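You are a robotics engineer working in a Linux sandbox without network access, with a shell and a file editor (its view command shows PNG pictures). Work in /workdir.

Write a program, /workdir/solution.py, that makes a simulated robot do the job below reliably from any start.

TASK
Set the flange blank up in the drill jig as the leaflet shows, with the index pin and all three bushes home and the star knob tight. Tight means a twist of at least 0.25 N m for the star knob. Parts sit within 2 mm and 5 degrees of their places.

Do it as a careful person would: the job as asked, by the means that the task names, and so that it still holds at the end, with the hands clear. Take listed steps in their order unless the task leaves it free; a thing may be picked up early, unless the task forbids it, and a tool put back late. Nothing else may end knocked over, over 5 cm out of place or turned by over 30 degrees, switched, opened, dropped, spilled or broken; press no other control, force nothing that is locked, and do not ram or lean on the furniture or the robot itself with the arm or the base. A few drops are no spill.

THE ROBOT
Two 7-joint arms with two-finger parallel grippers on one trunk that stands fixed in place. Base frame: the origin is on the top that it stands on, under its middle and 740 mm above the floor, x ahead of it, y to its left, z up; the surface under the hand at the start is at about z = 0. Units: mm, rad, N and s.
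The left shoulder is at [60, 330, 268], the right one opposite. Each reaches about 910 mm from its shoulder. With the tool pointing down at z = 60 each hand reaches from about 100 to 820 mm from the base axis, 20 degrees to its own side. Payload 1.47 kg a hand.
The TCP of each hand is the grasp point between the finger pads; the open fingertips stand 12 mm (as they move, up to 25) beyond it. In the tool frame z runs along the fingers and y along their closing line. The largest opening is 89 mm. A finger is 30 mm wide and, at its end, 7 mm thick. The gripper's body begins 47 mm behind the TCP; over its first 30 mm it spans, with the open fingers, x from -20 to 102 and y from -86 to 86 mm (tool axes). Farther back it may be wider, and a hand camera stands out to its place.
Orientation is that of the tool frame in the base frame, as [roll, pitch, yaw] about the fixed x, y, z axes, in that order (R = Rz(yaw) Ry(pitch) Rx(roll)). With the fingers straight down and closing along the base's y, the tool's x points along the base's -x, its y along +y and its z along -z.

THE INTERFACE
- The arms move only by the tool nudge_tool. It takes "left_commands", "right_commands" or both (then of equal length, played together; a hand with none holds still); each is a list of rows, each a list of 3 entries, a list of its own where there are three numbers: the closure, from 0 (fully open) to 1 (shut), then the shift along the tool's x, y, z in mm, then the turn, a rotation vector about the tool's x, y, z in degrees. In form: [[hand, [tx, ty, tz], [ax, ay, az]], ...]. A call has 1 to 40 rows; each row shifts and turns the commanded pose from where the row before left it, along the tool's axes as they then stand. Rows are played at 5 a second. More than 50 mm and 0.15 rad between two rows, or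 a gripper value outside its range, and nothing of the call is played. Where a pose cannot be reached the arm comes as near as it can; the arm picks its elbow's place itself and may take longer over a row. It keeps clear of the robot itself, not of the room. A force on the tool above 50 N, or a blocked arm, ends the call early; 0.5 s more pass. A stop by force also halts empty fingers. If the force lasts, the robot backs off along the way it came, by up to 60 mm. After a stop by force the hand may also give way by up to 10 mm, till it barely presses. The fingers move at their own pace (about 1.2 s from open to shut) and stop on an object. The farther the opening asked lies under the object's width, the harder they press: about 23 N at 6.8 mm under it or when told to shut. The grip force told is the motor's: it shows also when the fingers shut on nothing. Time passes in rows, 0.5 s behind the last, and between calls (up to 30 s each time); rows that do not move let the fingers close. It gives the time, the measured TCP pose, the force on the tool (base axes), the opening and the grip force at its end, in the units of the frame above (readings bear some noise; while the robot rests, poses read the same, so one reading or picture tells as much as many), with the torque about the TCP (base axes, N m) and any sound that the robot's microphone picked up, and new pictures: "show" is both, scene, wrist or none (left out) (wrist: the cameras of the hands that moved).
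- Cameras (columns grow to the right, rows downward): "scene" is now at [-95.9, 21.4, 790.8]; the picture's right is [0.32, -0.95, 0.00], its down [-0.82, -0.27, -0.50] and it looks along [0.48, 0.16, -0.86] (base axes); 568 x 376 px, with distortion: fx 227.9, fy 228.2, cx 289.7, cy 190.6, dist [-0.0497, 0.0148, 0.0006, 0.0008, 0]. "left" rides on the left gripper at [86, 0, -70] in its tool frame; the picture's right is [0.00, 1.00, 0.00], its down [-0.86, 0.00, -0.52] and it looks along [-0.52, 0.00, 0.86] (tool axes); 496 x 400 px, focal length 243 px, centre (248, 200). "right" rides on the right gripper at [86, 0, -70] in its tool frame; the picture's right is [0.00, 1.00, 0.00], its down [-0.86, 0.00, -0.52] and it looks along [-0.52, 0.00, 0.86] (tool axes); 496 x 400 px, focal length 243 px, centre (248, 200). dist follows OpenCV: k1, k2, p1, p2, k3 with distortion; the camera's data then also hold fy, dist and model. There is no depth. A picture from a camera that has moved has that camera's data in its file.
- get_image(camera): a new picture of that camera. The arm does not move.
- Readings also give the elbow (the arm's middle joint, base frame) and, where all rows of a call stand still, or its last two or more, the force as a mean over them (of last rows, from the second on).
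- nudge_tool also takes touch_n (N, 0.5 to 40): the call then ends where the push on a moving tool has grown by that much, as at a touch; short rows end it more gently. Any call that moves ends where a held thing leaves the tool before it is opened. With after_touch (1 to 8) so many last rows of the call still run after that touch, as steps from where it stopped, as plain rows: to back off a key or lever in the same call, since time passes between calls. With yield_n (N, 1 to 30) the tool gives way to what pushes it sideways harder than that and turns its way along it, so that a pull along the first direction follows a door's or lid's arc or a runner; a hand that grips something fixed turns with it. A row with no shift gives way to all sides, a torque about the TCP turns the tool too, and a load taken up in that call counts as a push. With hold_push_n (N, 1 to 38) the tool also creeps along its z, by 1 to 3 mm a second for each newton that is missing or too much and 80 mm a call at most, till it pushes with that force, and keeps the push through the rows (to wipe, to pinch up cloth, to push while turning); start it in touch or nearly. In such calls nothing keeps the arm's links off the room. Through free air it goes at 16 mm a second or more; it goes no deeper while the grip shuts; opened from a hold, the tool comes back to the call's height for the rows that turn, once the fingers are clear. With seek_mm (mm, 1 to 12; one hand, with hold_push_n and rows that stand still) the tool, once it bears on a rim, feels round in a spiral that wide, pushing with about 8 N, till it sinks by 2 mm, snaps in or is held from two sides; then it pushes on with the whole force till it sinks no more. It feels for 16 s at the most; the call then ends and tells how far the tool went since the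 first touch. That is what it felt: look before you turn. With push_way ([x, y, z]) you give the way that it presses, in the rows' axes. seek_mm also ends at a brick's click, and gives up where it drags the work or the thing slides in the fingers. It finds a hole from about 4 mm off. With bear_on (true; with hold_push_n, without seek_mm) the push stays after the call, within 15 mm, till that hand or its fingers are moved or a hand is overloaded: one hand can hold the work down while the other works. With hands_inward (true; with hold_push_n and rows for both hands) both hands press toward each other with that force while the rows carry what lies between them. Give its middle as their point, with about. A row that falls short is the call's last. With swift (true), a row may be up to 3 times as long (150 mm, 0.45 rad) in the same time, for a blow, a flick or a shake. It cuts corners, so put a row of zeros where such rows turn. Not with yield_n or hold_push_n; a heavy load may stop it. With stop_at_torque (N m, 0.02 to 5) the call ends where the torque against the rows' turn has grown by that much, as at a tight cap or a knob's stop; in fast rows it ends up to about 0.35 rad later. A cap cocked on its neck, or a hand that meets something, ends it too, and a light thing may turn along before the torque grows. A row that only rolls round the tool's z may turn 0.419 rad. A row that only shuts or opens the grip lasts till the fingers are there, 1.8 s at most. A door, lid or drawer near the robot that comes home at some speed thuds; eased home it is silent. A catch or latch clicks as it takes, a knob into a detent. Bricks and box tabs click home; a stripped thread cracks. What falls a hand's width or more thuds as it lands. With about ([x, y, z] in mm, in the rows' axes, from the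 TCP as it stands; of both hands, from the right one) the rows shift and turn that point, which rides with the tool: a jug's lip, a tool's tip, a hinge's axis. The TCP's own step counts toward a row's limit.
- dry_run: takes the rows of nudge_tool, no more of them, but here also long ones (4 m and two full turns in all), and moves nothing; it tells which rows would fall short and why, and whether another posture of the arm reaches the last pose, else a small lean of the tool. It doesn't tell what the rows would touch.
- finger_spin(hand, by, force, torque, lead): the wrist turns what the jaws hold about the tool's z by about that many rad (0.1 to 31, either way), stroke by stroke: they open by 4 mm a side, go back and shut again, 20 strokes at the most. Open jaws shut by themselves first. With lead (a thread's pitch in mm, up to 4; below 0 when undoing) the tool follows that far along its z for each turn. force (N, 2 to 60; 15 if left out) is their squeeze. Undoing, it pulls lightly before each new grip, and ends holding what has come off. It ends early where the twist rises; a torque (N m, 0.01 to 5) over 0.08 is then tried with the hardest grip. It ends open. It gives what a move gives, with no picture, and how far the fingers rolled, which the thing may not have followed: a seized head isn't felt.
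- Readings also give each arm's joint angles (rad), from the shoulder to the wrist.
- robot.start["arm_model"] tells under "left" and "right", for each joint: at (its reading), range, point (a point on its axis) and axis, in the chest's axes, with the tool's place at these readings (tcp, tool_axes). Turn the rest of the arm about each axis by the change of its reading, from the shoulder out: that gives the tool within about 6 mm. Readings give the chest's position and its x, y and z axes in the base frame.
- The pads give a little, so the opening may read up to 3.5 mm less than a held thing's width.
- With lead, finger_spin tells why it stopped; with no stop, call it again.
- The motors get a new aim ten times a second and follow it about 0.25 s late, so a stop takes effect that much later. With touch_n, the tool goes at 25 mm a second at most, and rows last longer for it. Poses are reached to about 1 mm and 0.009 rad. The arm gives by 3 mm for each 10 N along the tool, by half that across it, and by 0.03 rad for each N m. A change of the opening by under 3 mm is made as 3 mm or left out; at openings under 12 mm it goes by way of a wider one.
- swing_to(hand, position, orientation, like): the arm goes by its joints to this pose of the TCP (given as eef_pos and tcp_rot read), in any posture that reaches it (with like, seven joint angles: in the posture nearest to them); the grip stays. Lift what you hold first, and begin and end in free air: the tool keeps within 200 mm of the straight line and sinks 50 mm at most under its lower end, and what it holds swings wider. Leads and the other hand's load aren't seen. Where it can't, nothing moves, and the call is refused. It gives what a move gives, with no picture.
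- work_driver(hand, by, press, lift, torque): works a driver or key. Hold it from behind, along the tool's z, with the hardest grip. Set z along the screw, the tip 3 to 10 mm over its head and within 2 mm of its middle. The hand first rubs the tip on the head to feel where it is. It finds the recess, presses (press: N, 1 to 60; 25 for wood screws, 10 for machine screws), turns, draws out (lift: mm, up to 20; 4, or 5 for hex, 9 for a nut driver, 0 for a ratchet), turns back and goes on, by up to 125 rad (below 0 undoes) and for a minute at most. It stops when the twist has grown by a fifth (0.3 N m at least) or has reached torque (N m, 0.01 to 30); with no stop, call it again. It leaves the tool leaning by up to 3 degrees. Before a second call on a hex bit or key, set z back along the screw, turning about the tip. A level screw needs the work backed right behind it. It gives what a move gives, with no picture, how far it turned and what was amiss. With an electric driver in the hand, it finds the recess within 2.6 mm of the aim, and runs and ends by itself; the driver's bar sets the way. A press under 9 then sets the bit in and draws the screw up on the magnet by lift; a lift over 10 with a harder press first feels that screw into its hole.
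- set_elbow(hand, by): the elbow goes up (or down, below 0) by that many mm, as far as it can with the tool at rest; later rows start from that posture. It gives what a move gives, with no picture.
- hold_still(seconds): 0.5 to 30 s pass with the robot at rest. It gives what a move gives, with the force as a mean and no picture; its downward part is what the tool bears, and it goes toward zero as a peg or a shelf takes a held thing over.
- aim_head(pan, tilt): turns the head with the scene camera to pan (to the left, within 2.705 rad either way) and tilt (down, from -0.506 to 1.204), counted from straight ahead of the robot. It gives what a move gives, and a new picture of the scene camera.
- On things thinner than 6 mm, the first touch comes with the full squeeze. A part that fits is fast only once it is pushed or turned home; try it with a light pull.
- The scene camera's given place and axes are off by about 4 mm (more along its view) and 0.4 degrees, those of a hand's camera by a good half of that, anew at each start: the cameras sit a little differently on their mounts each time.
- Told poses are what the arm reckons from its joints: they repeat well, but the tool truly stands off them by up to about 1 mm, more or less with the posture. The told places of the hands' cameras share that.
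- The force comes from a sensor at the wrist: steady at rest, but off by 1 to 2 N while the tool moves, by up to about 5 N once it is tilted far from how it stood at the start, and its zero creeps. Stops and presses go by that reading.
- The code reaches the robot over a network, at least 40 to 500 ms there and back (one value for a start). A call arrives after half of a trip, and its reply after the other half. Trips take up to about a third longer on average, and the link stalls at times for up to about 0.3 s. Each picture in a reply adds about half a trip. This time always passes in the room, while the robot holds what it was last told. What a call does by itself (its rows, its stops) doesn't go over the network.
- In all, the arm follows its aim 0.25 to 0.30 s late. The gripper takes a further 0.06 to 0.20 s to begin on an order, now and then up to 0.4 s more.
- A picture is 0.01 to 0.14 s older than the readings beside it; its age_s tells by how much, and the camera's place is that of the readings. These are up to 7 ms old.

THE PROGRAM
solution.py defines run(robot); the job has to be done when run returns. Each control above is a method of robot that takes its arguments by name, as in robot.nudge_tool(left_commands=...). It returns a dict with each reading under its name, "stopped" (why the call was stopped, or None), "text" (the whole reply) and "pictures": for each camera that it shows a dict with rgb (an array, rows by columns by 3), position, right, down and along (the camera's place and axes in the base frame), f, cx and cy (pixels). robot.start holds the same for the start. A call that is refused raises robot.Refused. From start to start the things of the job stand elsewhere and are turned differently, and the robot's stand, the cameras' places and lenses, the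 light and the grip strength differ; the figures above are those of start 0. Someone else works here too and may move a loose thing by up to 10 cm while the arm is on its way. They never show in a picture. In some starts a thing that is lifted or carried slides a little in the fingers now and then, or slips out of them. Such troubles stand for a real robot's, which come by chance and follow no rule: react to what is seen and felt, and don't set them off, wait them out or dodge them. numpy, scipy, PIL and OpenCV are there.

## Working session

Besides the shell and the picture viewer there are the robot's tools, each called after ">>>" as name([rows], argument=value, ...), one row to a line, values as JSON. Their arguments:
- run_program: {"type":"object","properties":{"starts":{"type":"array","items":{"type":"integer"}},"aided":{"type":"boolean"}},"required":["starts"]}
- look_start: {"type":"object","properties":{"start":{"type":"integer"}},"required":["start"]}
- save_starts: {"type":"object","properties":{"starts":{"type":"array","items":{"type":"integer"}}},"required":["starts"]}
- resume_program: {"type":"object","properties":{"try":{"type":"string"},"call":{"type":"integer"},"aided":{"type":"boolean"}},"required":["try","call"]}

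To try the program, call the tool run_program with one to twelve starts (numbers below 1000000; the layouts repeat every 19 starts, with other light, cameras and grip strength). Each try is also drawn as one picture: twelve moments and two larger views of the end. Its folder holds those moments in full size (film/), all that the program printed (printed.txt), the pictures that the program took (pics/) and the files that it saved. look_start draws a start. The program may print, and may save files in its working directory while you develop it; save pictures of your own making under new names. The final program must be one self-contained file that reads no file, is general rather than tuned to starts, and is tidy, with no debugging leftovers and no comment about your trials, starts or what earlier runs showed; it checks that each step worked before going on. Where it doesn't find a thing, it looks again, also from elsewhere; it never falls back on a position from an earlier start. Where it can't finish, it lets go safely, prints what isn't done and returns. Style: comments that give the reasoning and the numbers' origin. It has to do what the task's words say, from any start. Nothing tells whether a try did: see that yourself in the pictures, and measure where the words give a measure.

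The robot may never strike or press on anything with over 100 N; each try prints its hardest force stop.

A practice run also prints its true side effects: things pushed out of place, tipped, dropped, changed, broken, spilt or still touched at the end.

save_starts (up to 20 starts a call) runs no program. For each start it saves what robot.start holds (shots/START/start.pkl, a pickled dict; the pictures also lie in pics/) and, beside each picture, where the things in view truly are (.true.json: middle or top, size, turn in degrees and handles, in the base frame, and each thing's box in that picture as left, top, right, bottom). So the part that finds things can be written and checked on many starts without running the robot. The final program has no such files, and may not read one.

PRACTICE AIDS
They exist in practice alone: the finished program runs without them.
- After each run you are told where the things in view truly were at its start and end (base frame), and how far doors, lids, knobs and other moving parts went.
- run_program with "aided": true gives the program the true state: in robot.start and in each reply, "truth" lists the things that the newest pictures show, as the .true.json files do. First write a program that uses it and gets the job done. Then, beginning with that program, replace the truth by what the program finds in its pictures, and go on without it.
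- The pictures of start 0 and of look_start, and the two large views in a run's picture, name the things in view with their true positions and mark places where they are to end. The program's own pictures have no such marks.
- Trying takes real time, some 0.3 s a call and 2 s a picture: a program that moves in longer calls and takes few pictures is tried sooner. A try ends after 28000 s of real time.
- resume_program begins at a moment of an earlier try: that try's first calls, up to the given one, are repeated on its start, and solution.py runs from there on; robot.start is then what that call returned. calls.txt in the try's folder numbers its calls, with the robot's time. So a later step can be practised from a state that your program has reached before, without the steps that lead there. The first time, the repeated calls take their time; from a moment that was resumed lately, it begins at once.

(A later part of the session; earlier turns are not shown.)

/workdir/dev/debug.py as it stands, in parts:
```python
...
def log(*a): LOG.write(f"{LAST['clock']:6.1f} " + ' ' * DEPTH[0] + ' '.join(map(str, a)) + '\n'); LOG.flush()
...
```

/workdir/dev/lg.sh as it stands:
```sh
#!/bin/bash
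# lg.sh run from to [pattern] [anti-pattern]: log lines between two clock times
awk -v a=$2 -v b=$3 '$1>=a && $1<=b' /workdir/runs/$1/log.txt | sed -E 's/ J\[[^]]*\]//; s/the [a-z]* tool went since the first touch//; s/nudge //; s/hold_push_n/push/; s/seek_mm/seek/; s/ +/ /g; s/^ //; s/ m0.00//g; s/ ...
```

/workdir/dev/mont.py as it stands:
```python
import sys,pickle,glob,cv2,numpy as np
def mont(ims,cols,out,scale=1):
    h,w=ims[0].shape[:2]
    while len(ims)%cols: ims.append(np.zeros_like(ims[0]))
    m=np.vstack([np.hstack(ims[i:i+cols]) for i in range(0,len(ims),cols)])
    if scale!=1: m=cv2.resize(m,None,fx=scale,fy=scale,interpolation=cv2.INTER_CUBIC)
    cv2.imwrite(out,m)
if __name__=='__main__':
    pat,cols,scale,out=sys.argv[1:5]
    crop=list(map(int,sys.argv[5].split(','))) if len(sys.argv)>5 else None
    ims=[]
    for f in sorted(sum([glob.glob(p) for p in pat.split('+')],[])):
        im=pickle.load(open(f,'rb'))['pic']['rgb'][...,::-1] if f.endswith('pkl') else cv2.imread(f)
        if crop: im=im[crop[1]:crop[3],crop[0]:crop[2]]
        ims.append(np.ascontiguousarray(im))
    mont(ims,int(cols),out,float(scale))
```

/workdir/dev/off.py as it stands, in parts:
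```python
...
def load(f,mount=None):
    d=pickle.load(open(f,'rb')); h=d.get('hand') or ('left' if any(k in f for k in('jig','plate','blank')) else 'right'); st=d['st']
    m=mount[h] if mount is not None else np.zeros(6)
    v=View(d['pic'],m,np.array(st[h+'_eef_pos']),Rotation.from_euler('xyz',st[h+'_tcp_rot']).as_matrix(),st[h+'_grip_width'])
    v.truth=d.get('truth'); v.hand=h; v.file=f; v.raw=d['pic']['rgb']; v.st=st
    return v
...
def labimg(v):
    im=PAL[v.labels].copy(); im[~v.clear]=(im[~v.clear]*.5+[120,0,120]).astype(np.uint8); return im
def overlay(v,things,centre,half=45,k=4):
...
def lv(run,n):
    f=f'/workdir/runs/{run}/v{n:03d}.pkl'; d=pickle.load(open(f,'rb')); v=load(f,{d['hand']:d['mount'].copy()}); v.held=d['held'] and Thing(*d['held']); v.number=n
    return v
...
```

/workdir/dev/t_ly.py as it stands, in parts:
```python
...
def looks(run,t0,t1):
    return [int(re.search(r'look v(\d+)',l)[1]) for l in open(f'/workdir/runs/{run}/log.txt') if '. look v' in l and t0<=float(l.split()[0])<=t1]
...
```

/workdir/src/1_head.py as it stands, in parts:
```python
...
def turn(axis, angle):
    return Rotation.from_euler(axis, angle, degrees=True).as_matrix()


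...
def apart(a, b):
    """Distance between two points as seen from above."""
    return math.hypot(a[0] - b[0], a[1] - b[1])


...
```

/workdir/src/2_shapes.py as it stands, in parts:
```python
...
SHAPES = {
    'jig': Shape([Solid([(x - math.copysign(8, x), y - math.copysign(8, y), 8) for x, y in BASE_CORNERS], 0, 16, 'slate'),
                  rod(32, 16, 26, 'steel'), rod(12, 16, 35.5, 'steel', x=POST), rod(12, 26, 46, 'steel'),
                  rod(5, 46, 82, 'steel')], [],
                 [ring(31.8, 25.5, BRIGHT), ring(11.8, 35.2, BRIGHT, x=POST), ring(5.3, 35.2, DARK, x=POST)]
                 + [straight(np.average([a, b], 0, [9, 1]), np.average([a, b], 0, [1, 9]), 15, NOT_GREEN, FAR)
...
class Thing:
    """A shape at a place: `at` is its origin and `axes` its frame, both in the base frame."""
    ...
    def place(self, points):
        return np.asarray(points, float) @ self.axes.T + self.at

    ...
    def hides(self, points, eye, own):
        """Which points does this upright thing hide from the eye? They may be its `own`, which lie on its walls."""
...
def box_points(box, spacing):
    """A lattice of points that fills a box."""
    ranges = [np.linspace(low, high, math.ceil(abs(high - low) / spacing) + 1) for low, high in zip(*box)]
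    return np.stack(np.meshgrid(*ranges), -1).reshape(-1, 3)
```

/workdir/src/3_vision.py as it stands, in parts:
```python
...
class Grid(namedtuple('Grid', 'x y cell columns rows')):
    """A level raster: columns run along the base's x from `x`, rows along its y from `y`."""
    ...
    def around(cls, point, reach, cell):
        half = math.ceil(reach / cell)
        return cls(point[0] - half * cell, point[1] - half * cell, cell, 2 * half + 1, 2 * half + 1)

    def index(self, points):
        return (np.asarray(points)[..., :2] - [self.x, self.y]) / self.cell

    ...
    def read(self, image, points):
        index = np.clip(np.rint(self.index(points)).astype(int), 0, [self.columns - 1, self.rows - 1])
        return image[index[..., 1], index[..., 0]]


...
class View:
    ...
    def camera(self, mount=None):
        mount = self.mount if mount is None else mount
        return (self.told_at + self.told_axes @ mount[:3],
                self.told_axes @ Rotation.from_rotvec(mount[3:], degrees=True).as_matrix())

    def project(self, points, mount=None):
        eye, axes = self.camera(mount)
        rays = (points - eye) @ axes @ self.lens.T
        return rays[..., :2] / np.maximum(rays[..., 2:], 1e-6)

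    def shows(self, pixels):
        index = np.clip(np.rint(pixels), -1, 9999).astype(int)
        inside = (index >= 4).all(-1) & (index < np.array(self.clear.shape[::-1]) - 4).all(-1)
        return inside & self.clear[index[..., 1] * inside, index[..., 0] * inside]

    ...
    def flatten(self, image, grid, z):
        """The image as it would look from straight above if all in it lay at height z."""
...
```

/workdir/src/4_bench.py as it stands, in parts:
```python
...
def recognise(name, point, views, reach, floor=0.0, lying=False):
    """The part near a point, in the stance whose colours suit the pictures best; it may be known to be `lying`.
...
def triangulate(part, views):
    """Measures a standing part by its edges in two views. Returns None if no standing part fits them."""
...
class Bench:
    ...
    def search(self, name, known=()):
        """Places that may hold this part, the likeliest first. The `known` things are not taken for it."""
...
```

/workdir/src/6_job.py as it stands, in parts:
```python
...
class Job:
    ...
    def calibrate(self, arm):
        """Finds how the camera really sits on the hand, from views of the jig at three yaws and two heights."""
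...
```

```bash
cd /workdir && cat > dev/t_tri.py <<'E'
exec(open('/workdir/dev/off.py').read())
import re,os
from multiprocessing import Pool
cv2.setNumThreads(1)
FULL={n.split()[-1]:n for n in SHAPES}
def pairs(run):
    L=open(f'/workdir/runs/{run}/log.txt').read().split('\n'); out=[]; looks=[]; name=None
    for l in L:
        if '= plan' in l: looks=[]
        m=re.search(r'\. look v(\d+)',l)
        if m: looks.append(int(m[1]))
        m=re.search(r'= sight <(\w+) \[([^]]*)\]',l)
        if m and len(looks)==2: out.append((FULL[m[1]],np.array(m[2].split(),float),*looks))
    return out
def one(run):
    out=[]
    for name,at,a,b in pairs(run):
        vs=[lv(run,a),lv(run,b)]; T=[[t for t in v.truth or [] if t['name']==name] for v in vs]
        if not all(T): continue
        t,t2=[min(x,key=lambda t:apart(t['centre'],at)) for x in T]
        if apart(t['centre'],t2['centre'])>3 or apart(t['centre'],at)>40: continue
        c=np.array(t['centre'],float); p=recognise(name,c+[2,-1,0],vs[:1],40); q=triangulate(p,vs)
        out.append((run,a,name.split()[-1],t['tilt'],c[2],round(p.tilt),p.match,q and round(q.tilt),q and q.match,q and np.linalg.norm(q.middle-c),np.linalg.norm(p.middle-c)))
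    return out
if __name__=='__main__':
    runs=[os.path.basename(r) for r in sorted(glob.glob('/workdir/runs/019*')+glob.glob('/workdir/runs/02[0-2]*')) if os.path.exists(r+'/log.txt')]
    R=[x for o in Pool(2).map(one,runs,1) for x in o]; pickle.dump(R,open('/tmp/tri.pkl','wb'))
    cl=lambda t:None if t is None else 'up' if t<45 else 'inv' if t>135 else 'lie'
    for key in sorted({(x[2],cl(x[3]),cl(x[5]),str(cl(x[7]))) for x in R}):
        X=[x for x in R if (x[2],cl(x[3]),cl(x[5]),str(cl(x[7])))==key]
        f=lambda i:np.percentile([x[i] or 0 for x in X],[0,10,50,100]).round(2)
        print(*key,len(X),'first',f(6),'tri',f(8),'err',f(9)[2:],f(10)[2:],(X[0][0][4:],X[0][1]) if key[1]!=key[3] and key[1:]!=('lie','lie','None') else '')
E
time python3 dev/t_tri.py
```

```text
blank up up up 30 first [0.93 0.94 0.95 0.97] tri [0.7  0.84 0.99 1.  ] err [1.52 2.38] [1.03 3.11] 
bush inv inv inv 4 first [0.43 0.48 0.61 0.65] tri [0. 0. 0. 0.] err [1.59 2.23] [1.24 2.1 ] 
bush lie lie None 16 first [0.57 0.67 0.75 0.84] tri [0. 0. 0. 0.] err [0. 0.] [2.18 3.54] 
bush lie lie inv 2 first [0.81 0.82 0.82 0.83] tri [0. 0. 0. 0.] err [6.52 7.51] [1.53 1.7 ] ('start38', 41)
bush lie lie up 5 first [0.72 0.75 0.81 0.83] tri [0.17 0.19 0.27 0.3 ] err [2.13 2.76] [1.7  2.04] ('start12', 127)
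bush up up up 52 first [0.55 0.62 0.7  0.8 ] tri [0.57 0.77 0.9  1.  ] err [1.02 3.45] [1.42 2.58] 
knob inv lie inv 1 first [0.73 0.73 0.73 0.73] tri [0. 0. 0. 0.] err [3.6 3.6] [4. 4.] 
knob inv up None 1 first [0.82 0.82 0.82 0.82] tri [0. 0. 0. 0.] err [0. 0.] [0.74 0.74] ('start12', 149)
knob inv up inv 8 first [0.71 0.72 0.78 0.84] tri [0. 0. 0. 0.] err [2.43 3.25] [2.35 7.88] 
knob lie lie None 15 first [0.7  0.73 0.83 0.88] tri [0. 0. 0. 0.] err [0. 0.] [1.87 2.59] 
knob up up up 27 first [0.82 0.83 0.86 0.95] tri [0.3  0.47 0.6  0.83] err [0.97 2.75] [1.19 3.41] 
pin lie lie None 8 first [0.51 0.58 0.7  0.78] tri [0. 0. 0. 0.] err [0. 0.] [ 2.11 19.26] 
pin up up up 27 first [0.58 0.62 0.67 0.79] tri [0.81 0.88 1.   1.  ] err [0.99 2.05] [1.23 2.43] 
plate up up up 18 first [0.83 0.85 0.86 0.89] tri [0.49 0.54 0.73 0.87] err [16.34 19.  ] [16.51 17.52] 
washer up up None 1 first [0.39 0.39 0.39 0.39] tri [0. 0. 0. 0.] err [0. 0.] [75.99 75.99] ('start26', 57)
washer up up up 16 first [0.65 0.68 0.73 0.82] tri [0.74 0.78 0.94 1.  ] err [1.16 3.7 ] [1.39 3.75] 
real	0m36.508s
user	1m5.406s
sys	0m4.027s
```

```bash
cd /workdir && W=170 N=44 dev/lg.sh 022_start26 290 356 . '^[0-9.]+ \. L [0-9]+ \[|look' | sed -E 's/ F\[[^]]*\]//'; cat > /tmp/v.py <<'E'
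exec(open('/workdir/dev/off.py').read())
ims=[]
for run,n,c in [('022_start26',n,[340,50,60]) for n in (53,54,55,57)]:
    v=lv(run,n); ims.append(overlay(v,[],c,80,2))
cv2.imwrite('/workdir/pics/a.png',np.hstack(ims))
E
python3 /tmp/v.py
```

```text
292.6 . L 5 {touch_n: 6} [442.6 49.7 25.1] w57.6 
294.3 = fetch L 
294.3 > insert L washer
297.0 = check_grip <washer [0.2 -0.6 26.3] y-150.3 t179.9> tcp [339.8 49.0 150.1] TRUE [342 50 129] y12.0 t0 
297.0 fit (v53) <plate [338.9 48.6 36.0] y-89.7 m0.53> moved [0.6 -0.3 -0.0]
301.8 . L 13 {push: 8, yield_n: 2} [338.2 48.9 87.2] a[0.4 0.0 15.0] w46.1 
306.9 fit (v54) <plate [339.5 48.9 36.0] y-89.7 m0.42> moved [-0.6 0.1 0.0]
310.8 fit (v55) <plate [338.1 48.6 36.0] y-89.7 m0.84> moved [0.4 1.3 0.0]
314.6 fit (v56) <plate [337.2 49.5 36.0] y-89.7 m0.57> moved [-1.2 -0.5 -0.0]
314.6 !! check_seat the clamp washer is not home
314.6 > fetch clamp washer
314.6 = plan (L W(w46 p20 r20) P([337.2 49.0 86.5] y150 p20) 68) 
317.2 = sight <washer [334.7 51.5 57.8] m0.51> TRUE [341 50 67] y11.0 t0 
319.2 = sight <washer [334.7 51.5 57.8] m0.46> TRUE [341 50 67] y11.0 t0 
319.2 > pick L <washer [334.7 51.5 57.8] m0.46> W(w46 p20 r20)
321.7 . L 4 {touch_n: 6} [335.5 52.1 86.2] w68.5 
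323.8 > set_down L
329.7 . L 4 {touch_n: 3} [199.3 39.0 26.7] w45.4 | STOP row 4 (left hand): the force on the tool changed by as much as was asked
331.9 = plan (L W(w46 p0 rNone) P([200.0 40.0 24.9] y60 p0) 68) 
334.7 = sight <washer [195.3 31.4 0.0] m0.71> TRUE [198 34 5] y-69.0 t0 
337.0 = sight <washer [195.4 31.9 0.0] m0.85> TRUE [198 34 5] y-69.0 t0 
337.0 > pick L <washer [195.4 31.9 0.0] m0.85> W(w46 p0 rNone)
339.6 . L 5 {touch_n: 6} [195.6 31.4 24.2] w67.8 
341.6 = fetch L cpu0.9
341.6 > insert L washer
345.9 = check_grip <washer [-0.3 0.9 24.8] y-119.8 t179.8> tcp [337.3 48.4 150.0] TRUE [339 52 130] y-55.0 t0 
345.9 fit (v61) <plate [338.1 48.7 36.0] y-89.7 m0.72> moved [0.6 -1.1 -0.0]
350.6 . L 13 {push: 8, yield_n: 2} [338.7 47.5 86.2] a[0.1 -0.1 75.2] w45.4 
354.1 fit (v62) <plate [338.5 48.6 36.0] y-89.7 m0.67> moved [-0.0 -0.4 0.0]
354.1 = check_seat <washer [338.5 48.6 60.8] y-89.7 m0.97>seat[338.5 48.6 62.0]TRUE [340 51 67] y-54.0 t0 
355.2 > fetch star knob
355.2 = plan (L W(w39.5 p0 rNone) P([236.8 -110.5 36.9] y50 p0) 61.50) 
```

View /workdir/pics/a.png

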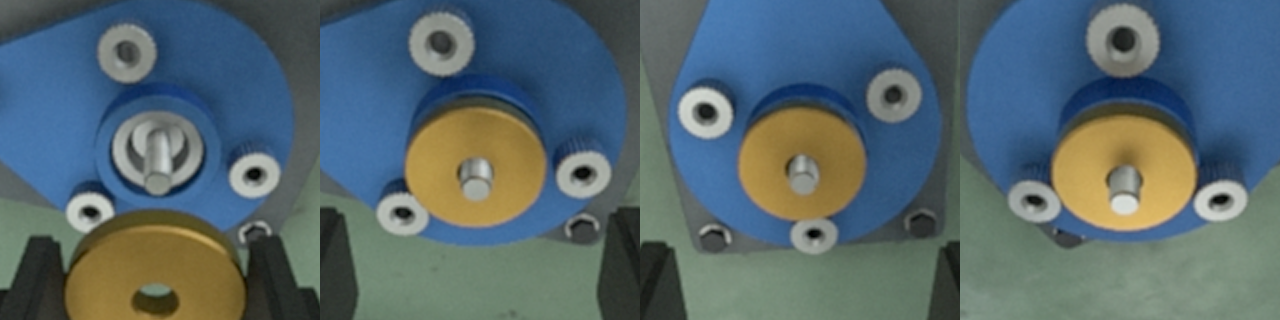

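```bash
cd /workdir && cat > /tmp/v.py <<'E'
exec(open('/workdir/dev/off.py').read())
import re
top=[];bot=[]
for run in ('022_start43','022_start26','022_start28','022_start12','022_start33','022_start35'):
    L=open(f'/workdir/runs/{run}/log.txt').read()
    m=re.search(r'look v(\d+)[^\n]*\n[^\n]*\n[^\n]*= calibrate[^<]*<jig \[([^]]*)\] y([-\d.]+)',L)
    n=int(m[1]); jig=Thing('jig',np.array(m[2].split(),float),turn('z',float(m[3])))
    mount=pickle.load(open(f'/workdir/runs/{run}/v{n+1:03d}.pkl','rb'))['mount']
    v=lv(run,n-1); v.mount=mount
    g=Grid.around(jig.place([14,0,0]),110,1.0)
    im=np.dstack([v.flatten(v.raw[...,c],g,16) for c in (2,1,0)]).astype(np.uint8); lab=labimg(v); lab=np.dstack([v.flatten(lab[...,c],g,16) for c in range(3)]).astype(np.uint8)
    for x in (-68,96.5):
        for y in (-56,56): cv2.circle(im,tuple(np.rint(g.index(jig.place([x,y,16]))).astype(int)),9,(0,255,255),1)
    top.append(im); bot.append(lab)
cv2.imwrite('/workdir/pics/a.png',np.vstack([np.hstack(top),np.hstack(bot)]))
E
python3 /tmp/v.py
```

```text
(no output)
```

View /workdir/pics/a.png

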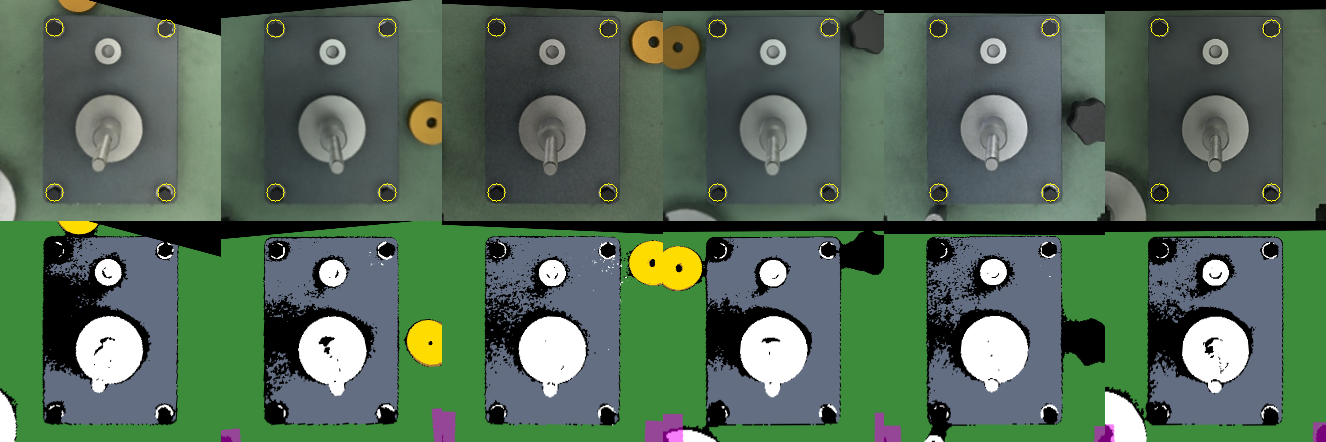

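```bash
cd /workdir && cat > /tmp/v.py <<'E'
exec(open('/workdir/dev/off.py').read())
import re,os
def traits(v,px):
    r,g,b=v.rgb[px[:,1],px[:,0]].T; l=(r+g+b)/3; return np.c_[np.log(l),(g-(r+b)/2)/(l+.1),(r-b)/(l+.1)]
K=[];Bs=[]
for d in sorted(glob.glob('/workdir/runs/022*')):
    run=os.path.basename(d); L=open(d+'/log.txt').read()
    m=re.search(r'= calibrate[^<]*<jig \[([^]]*)\] y([-\d.]+)',L); jig=Thing('jig',np.array(m[1].split(),float),turn('z',float(m[2])))
    k=[];b=[]
    for n in re.findall(r'look v(\d+)[^\n]*\n[^\n]*= sight <knob',L):
        v=lv(run,int(n)); t=[t for t in v.truth if t['name']=='star knob']
        if t: 
            px=np.rint(v.project(box_points([[-11,-11,13],[11,11,14]],1)+t[0]['centre'])).astype(int); px=px[v.shows(px)]; k.append(traits(v,px))
    for n in re.findall(r'look v(\d+)[^\n]*\n[^\n]*= check_grip <(?:bush|pin)',L):
        v=lv(run,int(n)); P=jig.place(box_points([[-56,-64,16],[84,64,16]],2)); P=P[~(Thing('jig plate',jig.place([0,0,36]),jig.axes).hides(P,v.camera()[0],False))]
        px=np.rint(v.project(P)).astype(int); px=px[v.shows(px)]; px=px[v.labels[px[:,1],px[:,0]]==3]; b.append(traits(v,px))
    f=lambda X:' '.join(str(np.percentile(np.concatenate(X)[:,i],[5,50,95]).round(2)) for i in (0,2)) if X and len(np.concatenate(X)) else ''
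    print(run[4:],'knob',f(k),'| base',f(b)); K+=k; Bs+=b
pickle.dump((np.concatenate(K),np.concatenate(Bs)),open('/tmp/kb.pkl','wb'))
E
python3 /tmp/v.py
```

```text
start12 knob [-1.17 -0.91 -0.66] [0.01 0.03 0.06] | base 
start13 knob  | base 
start25 knob [-1.25 -1.03 -0.85] [0.03 0.04 0.05] | base 
start26 knob [-1.48 -1.   -0.6 ] [0.02 0.04 0.06] | base 
start27 knob  | base 
start28 knob [-1.09 -0.75 -0.59] [0.01 0.05 0.09] | base 
start29 knob [-0.95 -0.85 -0.74] [0.03 0.06 0.08] | base 
start33 knob [-1.59 -0.92 -0.62] [0.03 0.05 0.09] | base 
start34 knob [-0.93 -0.84 -0.73] [-0.01  0.01  0.04] | base 
start35 knob [-1.08 -1.01 -0.83] [0.   0.02 0.04] | base 
start38 knob [-1.12 -0.87 -0.65] [0.01 0.03 0.06] | base 
start43 knob  | base Traceback (most recent call last):
  File "/tmp/v.py", line 19, in <module>
    pickle.dump((np.concatenate(K),np.concatenate(Bs)),open('/tmp/kb.pkl','wb'))
                                   ~~~~~~~~~~~~~~^^^^
ValueError: need at least one array to concatenate
```

```bash
cd /workdir && sed -i 's/look v(\\d+)\[^\\n\]\*\\n\[^\\n\]\*= check_grip <(?:bush|pin)/look v(\\d+)[^\\n]*\\n[^\\n]*= check_grip +<(?:bush|pin)/' /tmp/v.py && python3 /tmp/v.py | sed 's/knob.*|//'
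```

```text
start12  base [-1.2  -0.73 -0.53] [-0.17 -0.11 -0.06]
start13  base 
start25  base [-1.13 -0.73 -0.57] [-0.14 -0.11 -0.07]
start26  base [-1.24 -0.72 -0.37] [-0.14 -0.1  -0.04]
start27  base 
start28  base [-1.28 -0.74 -0.44] [-0.14 -0.1  -0.05]
start29  base [-1.27 -0.71 -0.41] [-0.14 -0.09 -0.04]
start33  base [-1.29 -0.76 -0.42] [-0.15 -0.1  -0.04]
start34  base [-1.15 -0.78 -0.54] [-0.18 -0.11 -0.07]
start35  base [-1.16 -0.75 -0.57] [-0.16 -0.11 -0.07]
start38  base [-1.23 -0.77 -0.47] [-0.16 -0.1  -0.05]
start43  base [-1.33 -0.77 -0.41] [-0.15 -0.09 -0.04]
```

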